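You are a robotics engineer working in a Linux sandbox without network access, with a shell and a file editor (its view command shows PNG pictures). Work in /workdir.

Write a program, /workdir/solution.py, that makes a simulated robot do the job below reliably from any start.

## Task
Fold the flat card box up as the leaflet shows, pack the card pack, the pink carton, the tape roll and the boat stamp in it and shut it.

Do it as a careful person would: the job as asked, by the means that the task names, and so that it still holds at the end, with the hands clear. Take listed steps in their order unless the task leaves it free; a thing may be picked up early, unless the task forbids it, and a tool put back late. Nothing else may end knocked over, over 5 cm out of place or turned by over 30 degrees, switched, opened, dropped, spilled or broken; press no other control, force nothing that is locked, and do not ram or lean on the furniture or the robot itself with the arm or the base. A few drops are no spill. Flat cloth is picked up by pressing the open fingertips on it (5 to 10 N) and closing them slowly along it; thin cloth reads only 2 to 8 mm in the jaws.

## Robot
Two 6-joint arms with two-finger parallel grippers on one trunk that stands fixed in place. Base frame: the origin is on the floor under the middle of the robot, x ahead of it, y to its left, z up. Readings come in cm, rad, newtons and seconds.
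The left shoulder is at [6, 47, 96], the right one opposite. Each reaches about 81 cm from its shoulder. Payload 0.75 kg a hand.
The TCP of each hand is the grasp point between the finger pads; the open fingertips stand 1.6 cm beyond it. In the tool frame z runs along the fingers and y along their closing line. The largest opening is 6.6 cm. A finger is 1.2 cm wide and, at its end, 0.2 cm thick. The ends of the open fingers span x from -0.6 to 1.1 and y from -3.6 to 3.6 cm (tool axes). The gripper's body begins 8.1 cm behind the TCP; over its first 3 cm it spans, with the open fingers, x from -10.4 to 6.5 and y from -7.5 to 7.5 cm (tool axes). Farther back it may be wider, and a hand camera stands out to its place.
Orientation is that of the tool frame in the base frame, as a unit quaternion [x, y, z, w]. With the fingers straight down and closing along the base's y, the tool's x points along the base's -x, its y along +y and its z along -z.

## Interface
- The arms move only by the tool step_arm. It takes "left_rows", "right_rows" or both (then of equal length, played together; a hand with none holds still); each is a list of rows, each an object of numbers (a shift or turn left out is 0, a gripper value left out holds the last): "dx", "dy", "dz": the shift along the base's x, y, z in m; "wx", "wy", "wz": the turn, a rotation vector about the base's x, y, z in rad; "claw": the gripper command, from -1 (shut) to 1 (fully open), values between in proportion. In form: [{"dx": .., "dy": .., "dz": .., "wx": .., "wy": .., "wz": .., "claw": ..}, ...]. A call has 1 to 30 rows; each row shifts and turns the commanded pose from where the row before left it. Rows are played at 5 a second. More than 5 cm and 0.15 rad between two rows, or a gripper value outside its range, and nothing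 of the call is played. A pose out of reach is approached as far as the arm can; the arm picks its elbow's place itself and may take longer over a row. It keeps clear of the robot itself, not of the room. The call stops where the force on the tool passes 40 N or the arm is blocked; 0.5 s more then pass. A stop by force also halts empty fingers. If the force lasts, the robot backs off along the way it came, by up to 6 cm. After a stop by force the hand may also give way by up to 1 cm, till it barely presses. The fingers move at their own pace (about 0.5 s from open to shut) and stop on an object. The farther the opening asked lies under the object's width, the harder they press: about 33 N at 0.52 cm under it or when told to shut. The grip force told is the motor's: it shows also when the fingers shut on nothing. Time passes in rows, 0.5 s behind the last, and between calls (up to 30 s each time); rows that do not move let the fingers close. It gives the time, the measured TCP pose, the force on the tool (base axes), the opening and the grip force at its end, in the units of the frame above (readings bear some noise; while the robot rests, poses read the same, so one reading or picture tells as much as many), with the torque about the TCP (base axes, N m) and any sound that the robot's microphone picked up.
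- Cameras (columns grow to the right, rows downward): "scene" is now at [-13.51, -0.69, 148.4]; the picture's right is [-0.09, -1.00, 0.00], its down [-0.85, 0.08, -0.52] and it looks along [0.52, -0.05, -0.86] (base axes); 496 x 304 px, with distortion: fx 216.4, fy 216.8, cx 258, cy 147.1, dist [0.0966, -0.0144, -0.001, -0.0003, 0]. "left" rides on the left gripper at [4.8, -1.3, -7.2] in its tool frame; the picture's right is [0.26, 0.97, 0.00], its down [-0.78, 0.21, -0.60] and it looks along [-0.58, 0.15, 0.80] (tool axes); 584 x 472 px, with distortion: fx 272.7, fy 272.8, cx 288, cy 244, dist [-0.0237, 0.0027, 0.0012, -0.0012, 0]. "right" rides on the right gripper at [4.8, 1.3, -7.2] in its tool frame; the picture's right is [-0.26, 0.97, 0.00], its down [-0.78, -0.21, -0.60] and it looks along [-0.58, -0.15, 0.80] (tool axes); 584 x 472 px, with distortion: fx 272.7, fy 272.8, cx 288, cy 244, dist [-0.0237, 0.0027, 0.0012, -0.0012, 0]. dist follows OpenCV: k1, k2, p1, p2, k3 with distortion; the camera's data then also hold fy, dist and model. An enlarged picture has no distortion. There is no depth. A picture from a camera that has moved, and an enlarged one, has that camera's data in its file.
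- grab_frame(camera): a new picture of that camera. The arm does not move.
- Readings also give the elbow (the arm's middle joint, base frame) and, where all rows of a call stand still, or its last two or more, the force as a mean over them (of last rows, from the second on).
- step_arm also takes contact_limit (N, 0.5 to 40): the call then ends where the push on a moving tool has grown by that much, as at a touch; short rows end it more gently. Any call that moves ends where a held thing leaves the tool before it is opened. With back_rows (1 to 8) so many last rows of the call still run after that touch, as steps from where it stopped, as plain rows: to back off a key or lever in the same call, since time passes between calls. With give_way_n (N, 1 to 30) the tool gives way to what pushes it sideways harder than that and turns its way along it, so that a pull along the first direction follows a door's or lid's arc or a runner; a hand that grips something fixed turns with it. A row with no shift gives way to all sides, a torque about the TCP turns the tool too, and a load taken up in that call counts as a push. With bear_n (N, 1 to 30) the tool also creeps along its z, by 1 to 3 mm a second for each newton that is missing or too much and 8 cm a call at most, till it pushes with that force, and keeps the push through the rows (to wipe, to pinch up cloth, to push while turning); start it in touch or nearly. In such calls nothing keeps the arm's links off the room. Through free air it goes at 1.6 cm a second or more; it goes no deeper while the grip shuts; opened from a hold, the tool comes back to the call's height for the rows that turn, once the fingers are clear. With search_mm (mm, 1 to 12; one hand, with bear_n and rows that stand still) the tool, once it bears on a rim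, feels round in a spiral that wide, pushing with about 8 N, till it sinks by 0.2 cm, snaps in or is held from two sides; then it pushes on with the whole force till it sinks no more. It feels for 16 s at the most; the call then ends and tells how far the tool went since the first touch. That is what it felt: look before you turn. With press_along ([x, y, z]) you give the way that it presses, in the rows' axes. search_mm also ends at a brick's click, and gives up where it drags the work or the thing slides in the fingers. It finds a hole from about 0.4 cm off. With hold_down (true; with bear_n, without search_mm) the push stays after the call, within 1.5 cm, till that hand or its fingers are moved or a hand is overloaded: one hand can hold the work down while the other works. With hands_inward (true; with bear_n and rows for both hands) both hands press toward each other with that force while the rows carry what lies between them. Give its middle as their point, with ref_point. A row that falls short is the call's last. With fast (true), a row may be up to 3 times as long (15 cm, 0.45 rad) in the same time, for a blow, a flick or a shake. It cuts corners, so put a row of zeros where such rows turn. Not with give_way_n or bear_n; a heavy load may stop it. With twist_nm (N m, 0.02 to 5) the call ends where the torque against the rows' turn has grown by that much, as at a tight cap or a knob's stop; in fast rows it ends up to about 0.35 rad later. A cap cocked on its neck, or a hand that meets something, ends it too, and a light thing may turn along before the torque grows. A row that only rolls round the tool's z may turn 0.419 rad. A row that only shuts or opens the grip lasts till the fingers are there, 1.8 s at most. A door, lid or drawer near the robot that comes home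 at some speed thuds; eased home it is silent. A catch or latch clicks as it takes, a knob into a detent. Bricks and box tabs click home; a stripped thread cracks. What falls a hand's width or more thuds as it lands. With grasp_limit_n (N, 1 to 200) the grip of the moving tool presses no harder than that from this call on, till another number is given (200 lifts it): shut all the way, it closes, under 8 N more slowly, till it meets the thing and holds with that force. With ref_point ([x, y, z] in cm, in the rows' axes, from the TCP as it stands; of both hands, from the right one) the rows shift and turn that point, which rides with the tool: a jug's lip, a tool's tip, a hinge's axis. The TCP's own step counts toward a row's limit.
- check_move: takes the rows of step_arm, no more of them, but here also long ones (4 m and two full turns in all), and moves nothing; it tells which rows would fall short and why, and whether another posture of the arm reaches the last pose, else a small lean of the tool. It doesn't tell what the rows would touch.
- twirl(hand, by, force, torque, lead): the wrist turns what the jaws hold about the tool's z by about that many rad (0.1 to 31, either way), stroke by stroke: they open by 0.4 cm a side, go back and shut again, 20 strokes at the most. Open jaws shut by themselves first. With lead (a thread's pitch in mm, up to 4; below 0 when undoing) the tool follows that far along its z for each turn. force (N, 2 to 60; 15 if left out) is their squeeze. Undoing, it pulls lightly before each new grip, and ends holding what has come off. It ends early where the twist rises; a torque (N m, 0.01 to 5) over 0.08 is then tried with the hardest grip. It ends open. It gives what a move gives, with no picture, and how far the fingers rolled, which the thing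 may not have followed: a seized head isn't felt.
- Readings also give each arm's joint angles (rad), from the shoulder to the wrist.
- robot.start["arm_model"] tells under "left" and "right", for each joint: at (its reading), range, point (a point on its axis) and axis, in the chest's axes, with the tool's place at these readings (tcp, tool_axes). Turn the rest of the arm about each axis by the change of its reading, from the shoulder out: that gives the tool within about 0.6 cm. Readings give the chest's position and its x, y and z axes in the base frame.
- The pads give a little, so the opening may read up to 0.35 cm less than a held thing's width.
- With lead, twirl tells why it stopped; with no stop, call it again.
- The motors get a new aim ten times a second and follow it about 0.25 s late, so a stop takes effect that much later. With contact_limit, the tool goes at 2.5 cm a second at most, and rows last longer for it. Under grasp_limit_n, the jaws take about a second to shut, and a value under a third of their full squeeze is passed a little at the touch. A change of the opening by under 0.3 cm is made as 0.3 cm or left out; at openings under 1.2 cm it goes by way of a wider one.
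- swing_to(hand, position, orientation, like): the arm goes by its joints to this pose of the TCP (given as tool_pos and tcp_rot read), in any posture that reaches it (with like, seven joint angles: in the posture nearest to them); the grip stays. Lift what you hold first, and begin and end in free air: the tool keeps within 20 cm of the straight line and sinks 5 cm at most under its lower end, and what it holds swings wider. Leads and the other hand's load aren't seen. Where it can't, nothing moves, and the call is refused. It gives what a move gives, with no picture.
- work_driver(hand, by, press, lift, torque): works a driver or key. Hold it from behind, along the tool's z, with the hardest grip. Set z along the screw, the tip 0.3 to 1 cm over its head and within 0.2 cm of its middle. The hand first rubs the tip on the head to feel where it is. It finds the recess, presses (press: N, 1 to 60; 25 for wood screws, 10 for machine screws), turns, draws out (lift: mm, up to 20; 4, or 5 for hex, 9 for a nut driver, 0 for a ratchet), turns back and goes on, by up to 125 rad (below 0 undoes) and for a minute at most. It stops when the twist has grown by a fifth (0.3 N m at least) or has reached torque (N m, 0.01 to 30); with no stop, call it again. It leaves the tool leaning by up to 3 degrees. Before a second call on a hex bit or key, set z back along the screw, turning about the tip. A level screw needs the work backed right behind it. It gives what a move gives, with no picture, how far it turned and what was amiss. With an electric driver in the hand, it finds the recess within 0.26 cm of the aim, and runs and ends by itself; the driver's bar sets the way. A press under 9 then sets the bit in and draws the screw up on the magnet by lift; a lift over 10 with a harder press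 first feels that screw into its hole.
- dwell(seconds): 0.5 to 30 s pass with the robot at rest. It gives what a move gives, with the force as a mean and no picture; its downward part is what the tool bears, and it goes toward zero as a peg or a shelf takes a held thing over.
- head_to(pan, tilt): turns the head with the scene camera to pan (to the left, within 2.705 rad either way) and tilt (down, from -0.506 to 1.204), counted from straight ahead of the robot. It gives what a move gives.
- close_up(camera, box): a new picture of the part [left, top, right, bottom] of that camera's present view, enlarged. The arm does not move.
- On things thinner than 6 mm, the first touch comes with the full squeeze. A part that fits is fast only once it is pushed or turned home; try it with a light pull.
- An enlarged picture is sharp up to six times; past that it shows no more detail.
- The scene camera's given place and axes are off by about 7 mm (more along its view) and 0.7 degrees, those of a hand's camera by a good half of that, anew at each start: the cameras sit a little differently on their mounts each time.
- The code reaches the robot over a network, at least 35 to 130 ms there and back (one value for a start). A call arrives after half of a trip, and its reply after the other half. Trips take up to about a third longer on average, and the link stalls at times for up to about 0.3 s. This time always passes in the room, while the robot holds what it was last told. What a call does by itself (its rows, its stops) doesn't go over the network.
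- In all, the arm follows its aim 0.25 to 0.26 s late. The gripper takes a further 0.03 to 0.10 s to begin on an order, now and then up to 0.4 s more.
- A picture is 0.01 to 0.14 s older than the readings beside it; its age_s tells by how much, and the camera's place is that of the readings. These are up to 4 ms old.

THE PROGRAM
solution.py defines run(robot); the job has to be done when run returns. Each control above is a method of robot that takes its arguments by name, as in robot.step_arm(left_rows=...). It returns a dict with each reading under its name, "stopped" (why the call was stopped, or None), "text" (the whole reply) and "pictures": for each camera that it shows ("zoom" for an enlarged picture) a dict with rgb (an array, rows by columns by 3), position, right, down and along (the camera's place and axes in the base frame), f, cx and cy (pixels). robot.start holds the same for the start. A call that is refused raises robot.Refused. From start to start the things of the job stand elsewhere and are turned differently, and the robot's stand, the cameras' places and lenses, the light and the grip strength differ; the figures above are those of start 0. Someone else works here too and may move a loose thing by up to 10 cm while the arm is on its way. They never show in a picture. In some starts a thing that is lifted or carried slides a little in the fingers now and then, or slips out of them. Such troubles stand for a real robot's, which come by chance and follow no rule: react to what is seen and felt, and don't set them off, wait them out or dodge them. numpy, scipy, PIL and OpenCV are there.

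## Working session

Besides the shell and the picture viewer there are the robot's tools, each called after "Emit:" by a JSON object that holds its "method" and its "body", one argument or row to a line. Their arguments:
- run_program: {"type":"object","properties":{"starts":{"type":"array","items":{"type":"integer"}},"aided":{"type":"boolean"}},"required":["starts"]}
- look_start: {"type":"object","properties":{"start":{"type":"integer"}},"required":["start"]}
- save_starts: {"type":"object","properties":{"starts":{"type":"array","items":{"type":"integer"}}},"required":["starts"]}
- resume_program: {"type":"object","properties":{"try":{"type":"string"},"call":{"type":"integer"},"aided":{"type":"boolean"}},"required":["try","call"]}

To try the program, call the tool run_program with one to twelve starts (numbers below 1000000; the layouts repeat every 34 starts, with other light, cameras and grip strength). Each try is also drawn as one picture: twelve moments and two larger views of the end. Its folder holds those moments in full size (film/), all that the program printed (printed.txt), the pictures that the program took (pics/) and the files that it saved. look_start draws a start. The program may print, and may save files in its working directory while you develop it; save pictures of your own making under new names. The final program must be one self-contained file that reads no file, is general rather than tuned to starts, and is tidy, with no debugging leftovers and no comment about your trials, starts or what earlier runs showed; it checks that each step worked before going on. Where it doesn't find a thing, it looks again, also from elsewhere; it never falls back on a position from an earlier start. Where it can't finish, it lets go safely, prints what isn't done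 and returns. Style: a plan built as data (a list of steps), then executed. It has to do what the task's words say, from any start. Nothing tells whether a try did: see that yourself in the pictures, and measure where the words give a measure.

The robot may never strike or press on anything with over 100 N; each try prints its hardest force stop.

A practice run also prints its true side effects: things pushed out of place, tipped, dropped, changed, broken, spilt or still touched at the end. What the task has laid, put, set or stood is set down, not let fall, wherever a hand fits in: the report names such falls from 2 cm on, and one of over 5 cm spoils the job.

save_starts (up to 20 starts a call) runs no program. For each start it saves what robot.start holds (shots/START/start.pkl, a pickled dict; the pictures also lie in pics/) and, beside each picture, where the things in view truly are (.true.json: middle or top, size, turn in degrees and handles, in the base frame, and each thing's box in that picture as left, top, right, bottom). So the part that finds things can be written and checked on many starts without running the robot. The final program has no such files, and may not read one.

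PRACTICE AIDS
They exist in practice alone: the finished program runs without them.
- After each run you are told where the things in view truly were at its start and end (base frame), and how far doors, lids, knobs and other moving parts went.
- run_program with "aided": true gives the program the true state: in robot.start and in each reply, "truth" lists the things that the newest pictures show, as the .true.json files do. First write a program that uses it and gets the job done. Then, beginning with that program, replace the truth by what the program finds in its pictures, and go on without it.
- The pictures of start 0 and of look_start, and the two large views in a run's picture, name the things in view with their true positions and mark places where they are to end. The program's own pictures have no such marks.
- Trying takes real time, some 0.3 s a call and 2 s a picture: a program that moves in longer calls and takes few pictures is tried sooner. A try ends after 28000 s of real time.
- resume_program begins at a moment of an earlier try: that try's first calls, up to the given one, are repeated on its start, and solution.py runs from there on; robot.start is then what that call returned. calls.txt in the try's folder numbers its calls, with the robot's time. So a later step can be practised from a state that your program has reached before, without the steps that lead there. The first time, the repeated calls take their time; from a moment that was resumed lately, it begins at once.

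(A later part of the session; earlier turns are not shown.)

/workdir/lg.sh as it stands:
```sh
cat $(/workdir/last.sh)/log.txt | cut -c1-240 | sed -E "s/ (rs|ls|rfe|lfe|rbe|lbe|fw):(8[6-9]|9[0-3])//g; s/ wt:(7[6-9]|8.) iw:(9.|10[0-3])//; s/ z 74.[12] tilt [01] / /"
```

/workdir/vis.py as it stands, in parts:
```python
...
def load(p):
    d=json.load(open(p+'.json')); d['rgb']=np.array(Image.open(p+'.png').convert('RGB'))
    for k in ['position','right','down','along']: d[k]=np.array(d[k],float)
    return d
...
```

```bash
cd /workdir; cat dev/steps.py dev/dbg.py dev/x.py dev/e.py; cat last.sh
```

```text
# ---------------------------------------------------------------- the steps

def slide(bot, goal, yaw):
    """Both hands bear on the blank and draw it over the table."""
    hands, down = (bot.left, bot.right), dict(bear_n=6, press_along=[0, 0, -1])
    spots = {bot.left: ((-2, 16), 0), bot.right: ((4, 0), 120)}
    box = look(bot)
    for attempt in range(4):
        log('slide', brief(box))
        if np.linalg.norm(box.middle - goal) < 1.0 and abs(box.yaw - yaw) < 3:
            break
        ways = {}
        for hand, (spot, spin) in spots.items():
            path = [box.middle + (goal - box.middle) * t + about(UP, box.yaw + (yaw - box.yaw) * t) @ (*spot, CARD / 2)
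                    for t in np.linspace(0, 1, 15)]
            ways[hand] = [at(point, natural(hand, point, spin)) for point in path]
        if attempt == 0:
            for hand in hands:
                hover(hand, ways[hand][0], box)
                alight(hand, shifted(ways[hand][0], UP * 0.6))
            bot.call("step_arm", left_rows=STILL * 8, right_rows=STILL * 8, **down)
        rows = {}
        for hand in hands:
            hand.restart()
            off = hand.pose[0] - ways[hand][0][0]
            rows[hand] = hand.rows([shifted(pose, off) for pose in ways[hand][1:]])
        count = max(map(len, rows.values()))
        bot.call("step_arm", **{hand.side + "_rows": r + STILL * (count - len(r)) for hand, r in rows.items()}, **down)
        for hand in hands:
            hand.restart()
        box = see(bot)
    for hand in hands:
        rise(hand)


def pinned(hand, make, settings, keep, box, panel, spots, what, pin_keep=None):
    """Choose a stroke and a hold for the other hand, set the hold, and bring the hand to the stroke's start."""
    holder, hold = hand.bot.other(hand), pin_stroke(box, panel)
    setting, spot = best_pair(rate(hand, make, settings, keep),
                              rate(holder, hold, pin_settings(spots), pin_keep or Keep([box])), what)
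    way = make(*setting)
    hover(hand, way[0], box)
    hover(holder, hold(*spot)[0], box)
    pin(holder, hold(*spot)[0])
    alight(hand, way[0])
    return setting, way


def start_side(bot):
    box = look(bot)
    _, way = pinned(bot.right, start_stroke(box), skews(30), Keep([box], PANELS), box, "floor", [(0, -2, 4), (0, 2, 5), (0.02, -6, 4)],
                    "lift the right side")
    lead(bot.right, way[1:])
    rise(bot.right)
    rise(bot.left)


def carry(bot, hand, name, goal, yaw, along=-1):
    box = look(bot)
    make = wall_stroke(name, along, passage(bot, box, goal, yaw))
    way = make(*choose(hand, make, skews(40), Keep([box], PANELS), "move the box"))
    hover(hand, way[0], box)
    alight(hand, way[0])
    lead(hand, way[1:])
    rise(hand)


def start_left_side(bot):
    box = look(bot)
    angle = box.angles["right side"]
    up = [hinged(box, "left side", a).folded({"right side": angle - a * 0.2}) for a in (0, 10, 20, 30, 40, 47, 53, 45, 37, 29)]
    down = [hinged(box, "left side", a) for a in (20, 10, 0)]
    setting, way = pinned(bot.right, wall_stroke("right side", -1.5, up + down), skews(40), Keep([box], PANELS), box, "left side",
                          [(0, -11, v) for v in (0, 4, -4)], "lift the left side", Keep(up[:8:2]))
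    lead(bot.right, way[1:2 + len(up)], 1.5)
    shot(bot)
    rise(bot.left)
    lead(bot.right, way[2 + len(up):], 1.5)
    rise(bot.right)


def press_side(bot, hand, name):
    box = look(bot)
    sign = 1 if "left" in name else -1
    settings = [(abs(skew) / 100 + abs(last - 20) / 200 + abs(first - 25) / 200 + abs(along) / 100, (along, first, last, skew, flip))
                for along in (-3, 0, 3) for first in (15, 30) for last in (10, 25) for skew in range(-30, 31, 15) for flip in (1, -1)]
    _, way = pinned(hand, press_stroke(box, name, 4.33), settings, Keep([box], PANELS), box, "floor",
                    [(0, sign * 3, v) for v in (-4, 0, 4)], "fold the " + name)
    out = box.hinge(name)[1]
    urge(hand, way[1:])
    bear(hand, 22, unit(-UP - 0.4 * out))
    shot(bot)
    p, R = hand.pose
    lead(hand, [(p + UP * z + out * x, R, 4.0) for x, z in ((1, 3), (3, 5), (3, 9))], 2.0, True)
    rise(bot.other(hand))


def ear_spots(name):
    u, v = (-1 if "right" in name else 1), (1 if "front" in name else -1)
    return [(0, u * a, v * b) for a, b in ((4, 3), (0, 3), (4, -2))] + [(0.05, u * a, v * b) for a, b in ((5, 10), (0, 10), (5, 14))]


EAR_SETTINGS = [(abs(skew) / 100 + abs(last) / 100, (skew, last, flip))
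                for skew in range(-30, 31, 10) for last in (-10, 0, 10) for flip in (1, -1)]


def fold_ear(bot, hand, name):
    box = look(bot)
    _, way = pinned(hand, ear_stroke(box, name), EAR_SETTINGS, Keep([box], (name, PANELS[name][0])), box, "floor", ear_spots(name), "fold the " + name)
    urge(hand, way[1:-2], 0.03)
    ease(hand)
    lead(hand, way[-2:])
    shot(bot)
    p, R, _ = way[-1]
    lead(hand, [(p, R, 2.0), (p + UP * 5, R, 2.0)], 1.5)
    rise(hand, 3)
    rise(bot.other(hand))


ROLL_SETTINGS = [(abs(skew) / 100 + abs(u) / 100 + abs(first - 30) / 200, (u, first, last, skew, flip))
                 for u in (0, 2) for first in (20, 30) for last in (0, 15) for skew in range(-30, 31, 10) for flip in (1, -1)]
ROLL_SPOTS = [(abs(v) / 30, u, v) for u in (-4, 0, 4) for v in (0, 2, 3.5)]


def roll_front(bot, hand):
    box = look(bot)
    _, way = pinned(hand, roll_stroke(box), ROLL_SETTINGS, Keep([box], FRONT), box, "floor", ROLL_SPOTS, "roll the front wall")
    urge(hand, way[1:-1], 0.04)
    shot(bot)
    ease(hand)
    lead(hand, way[-1:])
    shot(bot)
    p, R, _ = way[-1]
    lead(hand, [(p, R, 2.5), (p + UP * 5, R, 2.5)], 1.5)
    rise(hand, 3)
    rise(bot.other(hand))


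FLOOR_SPOTS = [(abs(v - 2) / 40, u, v) for u in (-3, 0, 3) for v in (-2, 0, 2, 4)]
LIFT_SETTINGS = [(abs(skew) / 100 + abs(along) / 50, (along, skew, flip)) for along in (-3, 0, 3) for skew in range(-45, 46, 15) for flip in (1, -1)]


def bend_settings(name):
    if "wing" in name:
        sign = 1 if "right" in name else -1
        return [(abs(skew - 65) / 100 + abs(lid) / 100, (-1.7 * sign, skew * sign, flip, lid))
                for skew in (45, 55, 65, 75) for flip in (1, -1) for lid in (0, 20)]
    return [(abs(skew) / 200 + abs(lid) / 100, (along, skew, flip, lid))
            for along in (-3, 0, 3) for skew in range(-60, 61, 15) for flip in (1, -1) for lid in (0, -20)]


def in_air(bot, hand, box, make, settings, keep, what, pin_keep=None):
    holder, hold = bot.other(hand), pin_stroke(box, "floor")
    setting, spot = best_pair(rate(hand, make, settings, keep), rate(holder, hold, pin_settings(FLOOR_SPOTS), pin_keep or Keep([box])), what)
    way = make(*setting)
    travel(hand, backed(way[0], 2), box)
    hover(holder, hold(*spot)[0], box)
    pin(holder, hold(*spot)[0])
    settle(hand, way[0])
    lead(hand, way[1:3], 1.2)
    knead(hand, way[3:-2])
    shot(bot)
    lead(hand, way[-2:], 1.2)
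    rise(hand, 3)
    rise(holder)


def raise_back(bot):
    """One hand tips the tray so that the other can take the lid's end."""
    box = look(bot)
    tip, lift = wall_stroke("front wall", 0, [box, tipped(box, 10), tipped(box, 21), tipped(box, 10), box]), lift_stroke(box)
    keep = Keep([box], PANELS)
    held, lifted = best_pair(rate(bot.right, tip, skews(40), keep), rate(bot.left, lift, LIFT_SETTINGS, keep), "raise the back wall")
    hold, way = tip(*held), lift(*lifted)
    travel(bot.left, backed(way[0], 2), box)
    hover(bot.right, hold[0], box)
    alight(bot.right, hold[0])
    lead(bot.right, hold[1:5])
    shot(bot)
    lead(bot.left, way[:2], 1.5)
    lead(bot.right, hold[5:7])
    lead(bot.left, way[2:7], 1.5)
    shot(bot)
    lead(bot.left, way[7:], 1.5)
    lead(bot.right, hold[7:])
    rise(bot.right)


def bend(bot, hand, name, last):
    box = look(bot)
    in_air(bot, hand, box, bend_stroke(box, name, last), bend_settings(name), Keep([box], PANELS), "fold the " + name)


def pinch_settings(name):
    if "wing" in name:
        sign = 1 if "right" in name else -1
        return [(abs(skew - 80) / 100, (-1.7 * sign, skew * sign, flip, 3.2, 0)) for skew in (60, 70, 80, 90) for flip in (1, -1)]
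    return [(abs(skew) / 200 + (upright - 70) / 100, (along, skew, flip, 3.6, upright))
            for along in (-3, 0, 3) for skew in range(-45, 46, 15) for flip in (1, -1) for upright in (70, 80, 90)]


def crease(bot, hand, name):
    box = look(bot)
    in_air(bot, hand, box, pinch_stroke(box, name), pinch_settings(name), Keep([box], PANELS), "crease the " + name)


SHUT_SETTINGS = [(abs(skew) / 100 + abs(u) / 50, (u, skew, flip)) for u in (-2, 0) for skew in range(-30, 31, 15) for flip in (1, -1)]
TUCK_SETTINGS = [(abs(skew) / 100 + abs(lean - 45) / 100 + abs(u) / 50, (u, lean, skew, flip))
                 for u in (0, 2) for lean in (35, 45) for skew in range(-30, 31, 15) for flip in (1, -1)]


def shut(bot):
    box = look(bot)
    left, right = bot.left, bot.right
    push, tuck = shut_stroke(box), tuck_stroke(box)
    pushed, tucked = best_pair(rate(left, push, SHUT_SETTINGS, Keep([box.folded({"back wall": 0, "lid": 0})], PANELS)),
                               rate(right, tuck, TUCK_SETTINGS, Keep([box, box.folded({"back wall": 90, "lid": 50})], PANELS)), "shut the lid")
    way, front = push(*pushed), tuck(*tucked)
    travel(left, way[0], box)
    hover(right, front[0], box)
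    pin(right, front[0], 22)
    settle(left, way[0])
    lead(left, way[1:-4], 1.2)
    p, R = right.pose
    lead(right, [backed((p, R, 0), d) for d in (0.2, 1, 7)], 3.0, True)
    urge(left, way[-4:-3])
    shot(bot)
    settle(right, front[2])
    for pose in front[3:]:
        urge(right, [pose])
        urge(left, way[-4:-3])
    shot(bot)
    urge(left, way[-3:-2])
    ease(right)
    lead(right, [backed(right.aim, 1), backed(right.aim, 6)], 2.0, True)
    ease(left)
    urge(left, way[-2:])
    shot(bot)
    rise(left)
import pickle
np.set_printoptions(precision=2, suppress=True, linewidth=200)
LOG=open('log.txt','w'); DATA=[]; TRUTH={}
def log(*a): print(*a,file=LOG,flush=True)
_call=Bot.call
FRESH=set()
def note(r):
    if r.get('truth'): FRESH.clear()
    for t in r.get('truth') or []: n=t['name'].replace('flat card box ',''); TRUTH[n]=t; FRESH.add(n)
def call(self,name,**k):
    r=_call(self,name,**k); note(r); self.n=getattr(self,'n',0)+1
    if r.get('stopped'): log('STOP',r['stopped'][:110])
    for line in r.get('text','').split('\n'):
        if any(w in line for w in ('click','thud','sound','crack')): log('SOUND',line[:160])
    return r
Bot.call=call
def rec(b,tag='',**more):
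    r={k:v for k,v in b.last.items() if k not in('pictures','text','arm_model','truth')}
    r.update(tag=tag,truth=dict(TRUTH),n=b.n,**more)
    for h in (b.left,b.right): r[h.side]=dict(command=h.command,aim=h.aim,play=h.play,sag=h.sag)
    DATA.append(r)
def dump(): pickle.dump(DATA,open('data.pkl','wb'))
def tbox():
    t=TRUTH['flat card box']; return np.array(t['centre'][:2]+[74.0]),about(UP,t['yaw'])
def angles(): return {k:t['now'] for k,t in TRUTH.items() if 'now' in t and abs(t['now'])>1.5}
def proj(c,P):
    q=np.asarray(P,float)-c['position']; z=q@c['along']
    return np.stack([c['f']*(q@c['right'])/z+c['cx'],c['f']*(q@c['down'])/z+c['cy']],-1)
def aim(b,P):
    d=np.asarray(P)-np.array([-13,0,148.4])
    b.call('head_to',pan=float(np.arctan2(d[1],d[0]+8)),tilt=float(np.arctan2(-d[2],np.hypot(d[0],d[1]))))
    b.cam=b.call('grab_frame',camera='scene')['pictures']['scene']
def snap(b,P,w=83):
    c=proj(b.cam,P); h=w*304/496
    return b.call('close_up',camera='scene',box=[int(x) for x in (c[0]-w/2,c[1]-h/2,c[0]+w/2,c[1]+h/2)])['pictures']['zoom']
MODEL={"left": {"point": [[6.0, 47.0, -4.81], [6.0, 47.0, 0.0], [6.0, 47.0, 0.0], [18.39, 34.64, 25.08], [32.44, 20.62, 22.64], [39.47, 13.61, 21.42], [39.38, 13.74, 10.95]], "tcp": [39.31, 13.86, 1.45]}, "right": {"point": [[6.0, -47.0, -4.8], [6.0, -47.0, 0.0], [6.0, -47.0, 0.0], [4.34, -45.46, 30.5], [18.59, -58.69, 25.8], [25.71, -65.31, 23.46], [25.54, -65.18, 12.98]], "tcp": [25.38, -65.07, 3.49]}}
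def begin(robot):
    b=Bot(robot,MODEL); note(robot.start); b.n=0
    return b
def tips(h,o,B):
    p,R=h.pose; return [B.T@(p+R@[0,s*h.opening/2,TIP]-o) for s in (1,-1)]
def rep(b,h,t):
    o,B=tbox(); T=TRUTH['flat card box']
    log(t,*tips(h,o,B),'w',h.opening,h.grip,np.round(B.T@h.force),angles(),T['centre'],T['yaw'],T['tilt'])
_pr=Hand.play_rows
def pr(self,*a,**k):
    s=_pr(self,*a,**k); rec(self.bot,'',hand=self.side,stop=s); return s
Hand.play_rows=pr
def st(p): return np.array([(p[0]+p[1]-20)/2**.5,(p[0]-p[1])/2**.5])
BOARD={1:(58,-10,-47)}
Z=np.zeros(3); DOWN=[0,0,-1]
def run(robot):
    try: go(robot)
    except Trouble as e: log('TROUBLE',e)
    finally: dump()
def fromst(s,t): return np.array([10+(s+t)/2**.5,10+(s-t)/2**.5,74.14])
def setup(robot):
    b=begin(robot); b.table_edge=20/2**.5
    T=BOARD.get(globals().get('START',1)); c,R=np.array(T[:2]+(0,)),about(UP,T[2])
    g=[c+R@(u,v,z) for u in np.linspace(-8.5,8.5,13) for v in np.linspace(-9.5,9.5,14) for z in (74.9,76.6) if z<75 or (abs(u)<7.5 and abs(v)<8.5)]
    l=[np.array([43,52,74])+np.array([27,-32,0])*t+np.array([0.38,0.32,0.87])*z for t in np.linspace(0,1,20) for z in range(0,30,2)]
    b.things=np.array(g+l,float); return b
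def see(b,fresh=True):
    if fresh: b.call('grab_frame',camera='scene')
    t=TRUTH['flat card box']; B=about(UP,t['yaw']); ang=dict({k:GUESS[SHORT[k]] for k in CREASES if SHORT[k] in GUESS},**{k:v['now'] for k,v in TRUTH.items() if k in CREASES})
    X=Box(Z,np.eye(3),ang); A=[Z];C=[t['centre']]
    for n in CREASES:
        if n in FRESH and (PANELS[n][0] in FRESH or PANELS[n][0]=='floor') and PANELS[n][0] in('floor','left side','right side','back wall','front wall'):
            c,o,nn=X.hinge(n); ax=cross(o,nn); a=np.array(TRUTH[n]['axis'],float); p=np.array(TRUTH[n]['pivot'],float)
            if PANELS[n][0]=='floor': A+=[c]; C+=[p]; AX.append((ax,a))
    A,C=np.array(A),np.array(C,float); V=[(x-A.mean(0),y-C.mean(0)) for x,y in zip(A,C)]
    for ax,a in AX: V.append((ax*8,a*8*np.sign((B@ax)@a)))
    AX.clear(); V.append((np.array([3.,0,0]),B[:,0]*3))
    if t['tilt']<1: V.append((UP*50,UP*50))
    else: V.append((UP,UP))
    R=Rotation.align_vectors([y for x,y in V],[x for x,y in V])[0].as_matrix()
    m=C.mean(0)-R@A.mean(0)
    if t['tilt']<1 and m[2]<74.2: m[2]=74.14
    return Box(m,R,ang)
AX=[]; GUESS={}
def brief(X): return '%s yaw %.0f z %.1f tilt %.0f %s'%(st(X.middle),X.yaw,X.middle[2],np.degrees(np.arccos(min(1,X.axes[2,2]))),' '.join('%s:%d'%(SHORT[k],round(v)) for k,v in X.angles.items() if abs(v)>2.5))
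SHORT={k:''.join(w[0] for w in k.split()) for k in CREASES}; SHORT['lid']='lid'; SHORT['lid flap']='flap'
def rp(b,h,t):
    X=see(b,False); p,R=h.pose
    log('  ',b.n,t,h.side[0],np.round(X.axes.T@(p+R[:,2]*TIP-X.middle),1),'err',np.round(X.axes.T@(p-h.aim[0]),1),'w',h.opening,h.grip,np.round(X.axes.T@h.force),brief(X))
def look(b,tag=''):
    for h in (b.left,b.right): park(h,see(b,False))
    X=see(b); z=snap(b,X.middle+X.axes[:,1]*4,130); X=see(b,False); DATA.append(dict(pic=z,truth=dict(TRUTH),tag=tag,box=(X.middle,X.axes,X.angles))); log('LOOK',b.n,tag,brief(X)); b.box=X; return X
def shot(b,w=110):
    X=see(b,False); z=snap(b,X.middle+UP*2,w); X=see(b,False); DATA.append(dict(pic=z,truth=dict(TRUTH),tag='busy',box=(X.middle,X.axes,X.angles),balls=[h.balls for h in (b.left,b.right)]))
_lead=lead
EACH=[3]
def lead(h,way,step=0.8,free=False):
    if free: return _lead(h,way,step,free)
    for i in range(0,len(way),EACH[0]):
        try: _lead(h,way[i:i+EACH[0]],step)
        finally:
            if not QUIET: rp(h.bot,h,'.')
_bear=bear
def bear(h,*a,**k): _bear(h,*a,**k); rp(h.bot,h,'bear')
def go(robot):
    b=setup(robot)
    for h in (b.left,b.right): h.correct(np.array(CAL[(START,h.side)]))
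    X=see(b); aim(b,np.array([33,5,74.]))
    try: job(b)
    finally: log('end',b.n)

QUIET=[]; SKIP=[2]
_urge=urge
def urge(h,way,*a):
    for i,p in enumerate(way):
        QUIET.append(1)
        try: _urge(h,[p],*a)
        finally:
            QUIET.clear()
            if i%SKIP[0]==SKIP[0]-1 or i==len(way)-1: rp(h.bot,h,'urge')
_knead=knead
def knead(h,way):
    for i in range(0,len(way),EACH[0]):
        try: _knead(h,way[i:i+EACH[0]])
        finally: rp(h.bot,h,'k')
START=1
def P(x,y): return np.array([x,y,74.14])
GUESS.update(ls=89,rs=89,lbe=88,rbe=91,lfe=90,rfe=90,fw=89,wt=90,iw=89,bw=22,lid=15,rlw=89,llw=97,flap=60)
def job(b):
    L,H=b.left,b.right; SKIP[0]=1; EACH[0]=2
    shut(b)
    look(b); b.call('dwell',seconds=20); look(b)
ls -d /workdir/runs/* | tail -1
```

```bash
cd /workdir; ls runs | tail -8; ls runs/053_start1 runs/053_start1/pics runs/053_start1/film| head -60; ls pics | head; ls start0/pics; cat mont.py
```

```text
046_start1
047_start1
048_start1
049_start1
050_start1
051_start1
052_start1
053_start1
runs/053_start1:
calls.txt
data.pkl
film
film.png
log.txt
pics
printed.txt
solution.py

runs/053_start1/film:
00_958s.png
01_958s.png
02_958s.png
03_958s.png
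04_958s.png
05_959s.png
06_959s.png
07_959s.png
08_959s.png
09_1010s.png
10_1010s.png
11_1034s.png

runs/053_start1/pics:
644_scene.json
644_scene.png
645_scene.json
645_scene.png
647_scene.json
647_scene.png
648_scene.json
648_scene.png
649_zoom.json
649_zoom.png
666_zoom.json
666_zoom.png
715_zoom.json
715_zoom.png
000_left.json
000_left.png
000_right.json
000_right.png
000_scene.json
000_scene.png
import sys
from PIL import Image, ImageDraw
# usage: mont.py out cols scale files...
out,cols,sc=sys.argv[1],int(sys.argv[2]),float(sys.argv[3]); fs=sys.argv[4:]
ims=[Image.open(f).convert('RGB') for f in fs]
ims=[i.resize((int(i.width*sc),int(i.height*sc)),Image.LANCZOS) for i in ims]
w=max(i.width for i in ims); h=max(i.height for i in ims)
W=Image.new('RGB',(w*cols,h*((len(ims)+cols-1)//cols)))
for k,(i,f) in enumerate(zip(ims,fs)):
    ImageDraw.Draw(i).text((3,3),f.split('/')[-1],fill=(255,255,0)); W.paste(i,(w*(k%cols),h*(k//cols)))
W.save(out)
```

```bash
cd /workdir; ./lg.sh; cat runs/052_start1/log.txt | cut -c1-240 | sed -E "s/ (rs|ls|rfe|lfe|rbe|lbe|fw):(8[6-9]|9[0-3])//g; s/ wt:(7[6-9]|8.) iw:(9.|10[0-3])//; s/ z 74.[12] tilt [01] / /"
```

```text
LOOK 5  [11.14 22.92] yaw -13 wt:90 iw:89 bw:22 lid:15 flap:60 rlw:89 llw:97
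   chose shut the lid [0.   0.08 0.  ] ((0, 0, 1), (2, 45, 0, 1))
   12 bear r [ 1.9 -6.4  4.6] err [0. 0. 0.] w 0.0 19.0 [ 1.  2. 25.] [11.15 22.93] yaw -13 wt:90 iw:88 bw:22 lid:15 flap:60 rlw:89 llw:97
   14 . l [ 0.  18.   9.3] err [ 0.   0.1 -0.1] w 0.0 18.2 [ 0.  1. -6.] [11.15 22.93] yaw -13 wt:91 iw:88 bw:22 lid:19 flap:60 rlw:89 llw:97
   15 . l [ 0.  13.7 12.5] err [ 0.   0.1 -0.1] w 0.0 19.0 [ 1.  2. -5.] [11.15 22.93] yaw -13 wt:91 iw:88 bw:22 lid:26 flap:60 rlw:89 llw:97
   16 . l [ 0.1  9.3 12.7] err [0.1 0.2 0.1] w 0.0 18.9 [-5.  4.  2.] [11.16 22.92] yaw -13 wt:92 iw:87 bw:54 lid:35 flap:60 rlw:89 llw:97
   17 . l [ 0.1  6.  10.9] err [0.1 0.1 0. ] w 1.15 0.2 [-5.  4.  4.] [11.16 22.92] yaw -13 wt:94 iw:85 bw:67 lid:44 flap:60 rlw:89 llw:97
   18 . l [0.2 4.7 7.7] err [ 0.2 -0.1  0.5] w 5.38 0.0 [-6.  5.  9.] [11.15 22.93] yaw -13 wt:94 iw:85 bw:78 lid:52 flap:60 rlw:89 llw:97
   19 . l [0.3 3.7 7.3] err [ 0.3 -0.8  1.5] w 6.32 0.1 [-7.  4. 19.] [11.15 22.93] yaw -13 wt:95 iw:85 bw:85 lid:75 flap:60 rlw:89 llw:97
   21 urge l [ 0.3 11.1  6.3] err [0.1 0.1 0.1] w 6.59 0.1 [-5.  3.  4.] [ 4.45 26.89] yaw -13 z 75.9 tilt 15 wt:95 iw:84 bw:57 lid:48 flap:60 rlw:89 llw:96
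   27 urge r [ 1.8 -6.3  4.6] err [ 0.3 -0.1  0.1] w 0.0 19.8 [-3. -9.  0.] [ 9.55 24.58] yaw -14 z 77.0 tilt 25 bw:91 lid:70 flap:62 rlw:89 llw:96
   30 urge l [-0.3  5.3  4.9] err [0.4 0.3 0.1] w 6.59 0.0 [-1.  4.  7.] [ 9.64 24.58] yaw -14 z 76.9 tilt 25 bw:90 lid:70 flap:62 rlw:89 llw:96
   33 urge r [ 1.7 -6.3  4.6] err [ 0.4 -0.2 -0.2] w 0.0 20.0 [ -5. -18.  -2.] [10.04 24.47] yaw -13 z 76.6 tilt 22 bw:91 lid:70 flap:64 rlw:89 llw:96
   36 urge l [-0.2  5.3  4.8] err [0.5 0.5 0.2] w 6.55 0.1 [6. 6. 8.] [10.04 24.47] yaw -13 z 76.6 tilt 22 bw:91 lid:70 flap:64 rlw:89 llw:96
   39 urge r [ 1.7 -6.3  4.6] err [ 0.5 -0.2 -0.3] w 0.0 20.2 [ -1. -22.  -2.] [10.56 24.23] yaw -13 z 76.2 tilt 18 bw:91 lid:69 flap:66 rbe:96 rlw:89 lbe:96 llw:96
   42 urge l [-0.2  5.1  4.7] err [0.5 0.7 0.2] w 6.47 0.1 [ 2. 14. 12.] [10.56 24.18] yaw -13 z 76.2 tilt 18 bw:91 lid:68 flap:67 rbe:105 rlw:89 lbe:105 llw:96
   45 urge r [ 1.8 -6.4  4.5] err [ 0.6 -0.2 -0.2] w 0.0 20.0 [ -0. -31.  -2.] [11.01 23.88] yaw -12 z 75.9 tilt 15 bw:92 lid:67 flap:70 rbe:115 rlw:89 lbe:115 llw:96
   48 urge l [-0.2  4.9  4.6] err [0.6 0.9 0.2] w 6.34 0.1 [-4. 21. 15.] [11.05 23.92] yaw -12 z 75.9 tilt 15 bw:92 lid:67 flap:70 rbe:115 rlw:89 lbe:115 llw:96
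   51 urge r [ 1.8 -6.4  4.5] err [ 0.6 -0.2 -0.1] w 0.0 19.9 [  1. -29.  -1.] [11.48 23.64] yaw -12 z 75.5 tilt 12 bw:92 lid:66 flap:72 rbe:115 rlw:89 lbe:115 llw:96
   54 urge l [-0.1  4.3  4.7] err [0.7 0.7 0.2] w 6.36 0.1 [-7. 21. 14.] [11.53 23.64] yaw -12 z 75.5 tilt 12 bw:92 lid:66 flap:72 rbe:115 rlw:89 lbe:115 llw:96
   57 urge r [ 1.8 -6.3  4.6] err [ 0.5 -0.   0.1] w 0.0 19.6 [  3. -21.   2.] [11.79 23.29] yaw -12 z 75.1 tilt 9 bw:92 lid:66 flap:74 rbe:115 rlw:89 lbe:115 llw:96
   60 urge l [0.1 3.9 4.7] err [0.6 0.4 0.2] w 6.59 0.0 [-0. 17. 14.] [11.71 23.22] yaw -12 z 75.1 tilt 9 bw:92 lid:66 flap:74 rbe:114 rlw:89 lbe:114 llw:96
   63 urge r [ 1.9 -2.3  5.1] err [-1.4  0.6 -0.2] w 0.0 18.8 [-2. -5.  1.] [ 8.03 23.06] yaw -9 bw:87 lid:56 flap:125 rlw:89 llw:96
   66 urge l [0.4 5.7 5. ] err [-0.  -0.1  0. ] w 6.59 0.0 [ 2. -0.  3.] [ 9.83 23.41] yaw -12 bw:81 lid:64 flap:89 rlw:89 llw:96
   68 urge r [ 2.4 -4.   4.5] err [0.2 0.2 0.2] w 0.0 19.0 [-1.  1.  2.] [ 9.89 23.46] yaw -12 bw:81 lid:64 flap:72 rlw:89 llw:96
   69 urge l [0.3 6.  4.7] err [ 0.   0.2 -0.3] w 6.59 0.1 [-0.  0.  5.] [ 9.89 23.46] yaw -12 bw:81 lid:64 flap:72 rlw:89 llw:96
STOP stopped in row 1 (left hand): the force on the tool passed its limit at 45 N (the readings are from after the 
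   73 urge l [0.4 5.7 5.1] err [0. 0. 0.] w 6.59 0.0 [-2.  2.  2.] [10.04 24.14] yaw -12 bw:90 lid:56 flap:82 rlw:89 llw:96
end 73
TROUBLE the left hand was stopped
LOOK 5  [11.14 22.92] yaw -13 wt:90 iw:89 bw:22 lid:15 flap:60 rlw:89 llw:97
   chose crease the lid flap [0.  0.1 0. ] ((-3, 0, -1, 3.6, 70), (-3, 2, 15, 225, 45))
   11 bear r [-3.   2.   0.3] err [0. 0. 0.] w 0.0 17.2 [ 0.  1. 22.] [11.19 22.92] yaw -13 wt:90 iw:89 bw:22 lid:15 flap:60 rlw:89 llw:97
   13 . l [-3.  14.5 11.9] err [-0.  -0.1 -0.1] w 6.55 0.2 [ 7.  0. -6.] [11.27 22.86] yaw -13 wt:90 iw:89 bw:32 lid:20 flap:60 rlw:89 llw:97
   15 k l [-2.9 12.2 13.6] err [0.1 0.2 0.2] w 5.75 9.2 [-2.  5.  0.] [11.29 22.88] yaw -13 wt:90 iw:89 bw:48 lid:17 flap:73 rlw:89 llw:97
STOP stopped in row 3 (left hand): the held thing left the tool; the commanded pose is now the measured one
STOP stopped in row 3 (left hand): the held thing left the tool; the commanded pose is now the measured one
   19 k l [-3.  12.1 12.8] err [ 0.1  0.4 -0.1] w 5.02 3.4 [-5.  4.  4.] [11.31 22.93] yaw -13 wt:90 iw:89 bw:44 lid:20 flap:90 rlw:89 llw:97
STOP stopped in row 3 (left hand): the held thing left the tool; the commanded pose is now the measured one
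STOP stopped in row 3 (left hand): the held thing left the tool; the commanded pose is now the measured one
   23 k l [-2.9 12.1 12.1] err [ 0.2  0.3 -0. ] w 3.99 5.1 [-4.  5.  4.] [11.31 22.93] yaw -13 wt:90 iw:89 bw:50 lid:12 flap:111 rlw:89 llw:97
STOP stopped in row 3 (left hand): the held thing left the tool; the commanded pose is now the measured one
   26 k l [-3.  12.5 11.3] err [ 0.2  0.5 -0.2] w 2.73 6.1 [1. 3. 0.] [11.32 22.91] yaw -13 wt:90 iw:89 bw:57 flap:132 rlw:89 llw:97
STOP stopped in row 2 (left hand): the held thing left the tool; the commanded pose is now the measured one
   29 k l [-3.  12.5 10.7] err [-0.2  0.1 -0.3] w 1.11 4.2 [  1.  -3. -11.] [11.43 22.74] yaw -12 wt:90 iw:89 bw:54 lid:8 flap:164 rlw:89 llw:97
   31 k l [-3.  12.6 10.6] err [-0.3 -0.1 -0.2] w 0.63 14.0 [ 4. -4.  1.] [11.49 22.65] yaw -12 wt:90 iw:89 bw:56 lid:5 flap:172 rlw:89 llw:97
   33 . l [-2.7 17.7 14.5] err [-0.1  0.  -0.3] w 3.93 0.0 [ 0. -1. -6.] [11.49 22.65] yaw -12 wt:90 iw:89 bw:28 lid:7 flap:99 rlw:89 llw:97
LOOK 39  [11.25 22.77] yaw -12 wt:90 iw:89 bw:27 lid:7 flap:98 rlw:89 llw:97
   chose shut the lid [0.1  0.05 0.  ] ((-3, 15, 0, -1), (3, 45, 0, 1))
   44 bear r [ 2.8 -6.9  4.5] err [0. 0. 0.] w 0.0 17.4 [ 0. -2. 29.] [11.25 22.77] yaw -12 wt:90 iw:89 bw:27 lid:7 flap:98 rlw:89 llw:97
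   46 . l [-2.7 17.4  9.6] err [ 0.3 -0.  -0. ] w 0.0 18.3 [ 0. -0. -6.] [11.26 22.73] yaw -12 wt:90 iw:89 bw:38 lid:10 flap:98 rlw:89 llw:97
   47 . l [-2.9 13.9 12.3] err [ 0.  -0.1  0.1] w 0.0 19.1 [ 1.  1. -4.] [11.26 22.73] yaw -12 z 74.3 tilt 1 wt:90 iw:89 bw:51 lid:17 flap:98 rlw:89 llw:97
   48 . l [-3.   9.7 12.3] err [-0.1 -0.   0.1] w 0.0 18.5 [-5.  4.  0.] [11.26 22.73] yaw -12 z 74.3 tilt 2 wt:90 iw:89 bw:64 lid:23 flap:98 rlw:89 llw:97
   49 . l [-2.8  5.9 11.3] err [ 0.2 -0.1  0.2] w 0.0 18.9 [-5.  6.  2.] [11.26 22.73] yaw -12 wt:90 iw:89 bw:76 lid:33 flap:98 rlw:89 llw:97
   50 . l [-2.8  2.8 10.4] err [0.1 0.  0.3] w 0.0 19.2 [-5.  6.  1.] [11.27 22.71] yaw -12 wt:90 iw:89 bw:91 lid:36 flap:98 rlw:89 llw:97
   52 . l [-2.8  1.6  9.4] err [0.1 0.1 0.2] w 0.0 18.8 [-7.  7.  2.] [11.27 22.71] yaw -12 z 74.3 tilt 2 wt:90 iw:89 bw:91 lid:47 flap:98 rlw:89 llw:97
   53 . l [-2.8  0.6  8.3] err [0.2 0.2 0.2] w 0.0 19.2 [-6.  7.  1.] [11.27 22.74] yaw -12 z 74.4 tilt 2 wt:90 iw:89 bw:91 lid:58 flap:98 rlw:89 llw:97
   54 . l [-2.8 -0.2  7.1] err [0.2 0.1 0.2] w 0.0 18.9 [-5.  7.  2.] [11.27 22.74] yaw -12 z 74.4 tilt 2 wt:90 iw:89 bw:91 lid:68 flap:98 rlw:89 llw:97
   55 . l [-2.8 -1.3  6.1] err [0.2 0.  0.2] w 0.0 18.5 [-5.  7.  2.] [11.27 22.74] yaw -12 z 74.3 tilt 1 wt:90 iw:89 bw:91 lid:78 flap:98 rlw:89 llw:97
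   56 . l [-2.8 -1.9  5.4] err [ 0.2 -0.1  0.3] w 0.0 19.1 [-5.  8.  4.] [11.27 22.74] yaw -12 z 74.3 tilt 1 wt:90 iw:89 bw:91 lid:83 flap:98 rlw:89 llw:97
   57 . l [-2.7 -2.2  4.8] err [ 0.2 -0.2  0.4] w 0.0 19.2 [-2.  4.  4.] [11.27 22.73] yaw -12 z 74.3 tilt 1 wt:90 iw:89 bw:91 lid:88 flap:98 rlw:89 llw:97
   59 bear l [-2.8 -2.3  4. ] err [0. 0. 0.] w 0.0 19.6 [ 3. -2. 18.] [11.27 22.7 ] yaw -11 wt:90 iw:89 bw:91 lid:93 flap:99 rlw:89 llw:97
LOOK 65  [ 9.59 25.07] yaw -6 wt:90 iw:89 bw:77 lid:54 flap:98 rlw:89 llw:97
end 65
```

```bash
cd /workdir; cp start0/pics/000_scene.png tmp/a.png; python3 mont.py tmp/m0.png 3 1.0 runs/052_start1/pics/*zoom.png runs/053_start1/pics/*zoom.png; ls tmp/o1 pics; grep -l leaflet -r shots/0 | head; python3 - <<'E'
import json
d=json.load(open('/workdir/shots/0/pics/000_scene.true.json')) if __import__('os').path.exists('/workdir/shots/0/pics/000_scene.true.json') else None
print(d)
E
ls shots/0 shots/0/*; ls runs/00[1-5]*/pics | head -40
```

```text
tmp/o1

pics:
{'time_s': 0.0, 'things': [{'name': 'flat card box', 'centre': [35.0, 12.6, 74.1], 'size': [17.3, 13.3, 0.3], 'yaw': -33.0, 'tilt': 0, 'foot_top_z': [74.0, 74.3], 'box': [188, 124, 239, 169]}, {'name': 'card pack', 'centre': [58.3, -3.3, 75.7], 'size': [7.0, 5.0, 1.6], 'yaw': -46.0, 'tilt': 0, 'foot_top_z': [74.9, 76.5], 'box': [239, 90, 257, 106]}, {'name': 'flat card box inside', 'top': [35.1, 12.7, 74.3], 'size': [14.6, 9.6], 'yaw': -33.0}, {'name': 'pink carton', 'centre': [64.1, -10.2, 75.7], 'size': [4.0, 4.0, 1.6], 'yaw': -57.0, 'tilt': 0, 'foot_top_z': [74.9, 76.5], 'box': [256, 82, 268, 92]}, {'name': 'tape roll', 'centre': [50.7, -9.1, 75.7], 'size': [4.0, 4.0, 1.6], 'yaw': 130.0, 'tilt': 0, 'foot_top_z': [74.9, 76.5], 'box': [258, 104, 267, 114]}, {'name': 'boat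 stamp', 'centre': [56.2, -15.6, 75.7], 'size': [3.6, 2.8, 1.7], 'yaw': -40.0, 'tilt': 0, 'foot_top_z': [74.9, 76.6], 'box': [271, 94, 280, 103]}, {'name': 'flat card box back wall', 'centre': [39.7, 20.0, 74.1], 'moves': 'turns', 'axis': [0.84, -0.54, 0.0], 'pivot': [38.6, 18.2, 74.1], 'now': -0.0, 'shut_open': [90.0, 0.0], 'box': [179, 121, 212, 156]}, {'name': 'flat card box right side', 'centre': [44.1, 6.7, 74.1], 'moves': 'turns', 'axis': [-0.54, -0.84, 0.0], 'pivot': [42.3, 7.9, 74.1], 'now': 0.0, 'shut_open': [90.0, 0.0], 'box': [213, 118, 243, 135]}, {'name': 'flat card box right back ear', 'centre': [48.8, 14.1, 74.1], 'handles': [[49.4, 15.9, 74.1]], 'moves': 'turns', 'axis': [0.84, -0.54, 0.0], 'pivot': [47.6, 12.0, 74.1], 'now': 0.0, 'shut_open': [90.0, 0.0], 'box': [204, 115, 218, 124]}, {'name': 'flat card box front wall', 'centre': [30.2, 5.1, 74.1], 'moves': 'turns', 'axis': [-0.84, 0.54, 0.0], 'pivot': [31.4, 7.0, 74.1], 'now': -0.0, 'shut_open': [90.0, 0.0], 'box': [217, 136, 249, 173]}, {'name': 'flat card box lid', 'centre': [44.2, 27.0, 74.1], 'moves': 'turns', 'axis': [0.84, -0.54, 0.0], 'pivot': [40.9, 21.8, 74.1], 'now': -0.0, 'shut_open': [90.0, 0.0], 'box': [155, 112, 202, 151]}, {'name': 'flat card box left side', 'centre': [25.9, 18.4, 74.1], 'moves': 'turns', 'axis': [0.54, 0.84, 0.0], 'pivot': [27.7, 17.2, 74.1], 'now': 0.0, 'shut_open': [90.0, 0.0], 'box': [182, 157, 216, 176]}, {'name': 'flat card box left back ear', 'centre': [30.6, 25.8, 74.1], 'handles': [[32.3, 26.8, 74.1]], 'moves': 'turns', 'axis': [0.84, -0.54, 0.0], 'pivot': [29.2, 23.8, 74.1], 'now': 0.0, 'shut_open': [90.0, 0.0], 'box': [173, 152, 188, 165]}, {'name': 'flat card box right front ear', 'centre': [39.2, -0.9, 74.1], 'handles': [[37.7, -2.4, 74.1]], 'moves': 'turns',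 'axis': [-0.84, 0.54, 0.0], 'pivot': [40.8, 1.4, 74.1], 'now': -0.0, 'shut_open': [90.0, 0.0], 'box': [239, 128, 253, 140]}, {'name': 'flat card box right lid wing', 'centre': [52.6, 22.0, 74.1], 'handles': [[54.1, 22.2, 74.1]], 'moves': 'turns', 'axis': [-0.54, -0.84, 0.0], 'pivot': [51.1, 22.6, 74.1], 'now': 0.0, 'shut_open': [90.0, 0.0], 'box': [181, 108, 202, 121]}, {'name': 'flat card box wall top', 'centre': [28.9, 3.0, 74.1], 'moves': 'turns', 'axis': [-0.84, 0.54, 0.0], 'pivot': [29.1, 3.3, 74.1], 'now': -0.0, 'shut_open': [90.0, 0.0], 'box': [227, 140, 249, 173]}]}
shots/0/start.pkl

shots/0:
pics
start.pkl

shots/0/pics:
000_left.json
000_left.png
000_left.true.json
000_right.json
000_right.png
000_right.true.json
000_scene.json
000_scene.png
000_scene.true.json
runs/003_start0/pics:
000_left.json
000_left.png
000_right.json
000_right.png
000_scene.json
000_scene.png
003_scene.json
003_scene.png
005_scene.json
005_scene.png
006_zoom.json
006_zoom.png
008_zoom.json
008_zoom.png
009_zoom.json
009_zoom.png

runs/004_start0/pics:
000_left.json
000_left.png
000_right.json
000_right.png
000_scene.json
000_scene.png
003_zoom.json
003_zoom.png
004_zoom.json
004_zoom.png
005_zoom.json
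005_zoom.png
008_left.json
008_left.png
010_left.json
010_left.png

runs/005_start0/pics:
000_left.json
000_left.png
000_right.json
```

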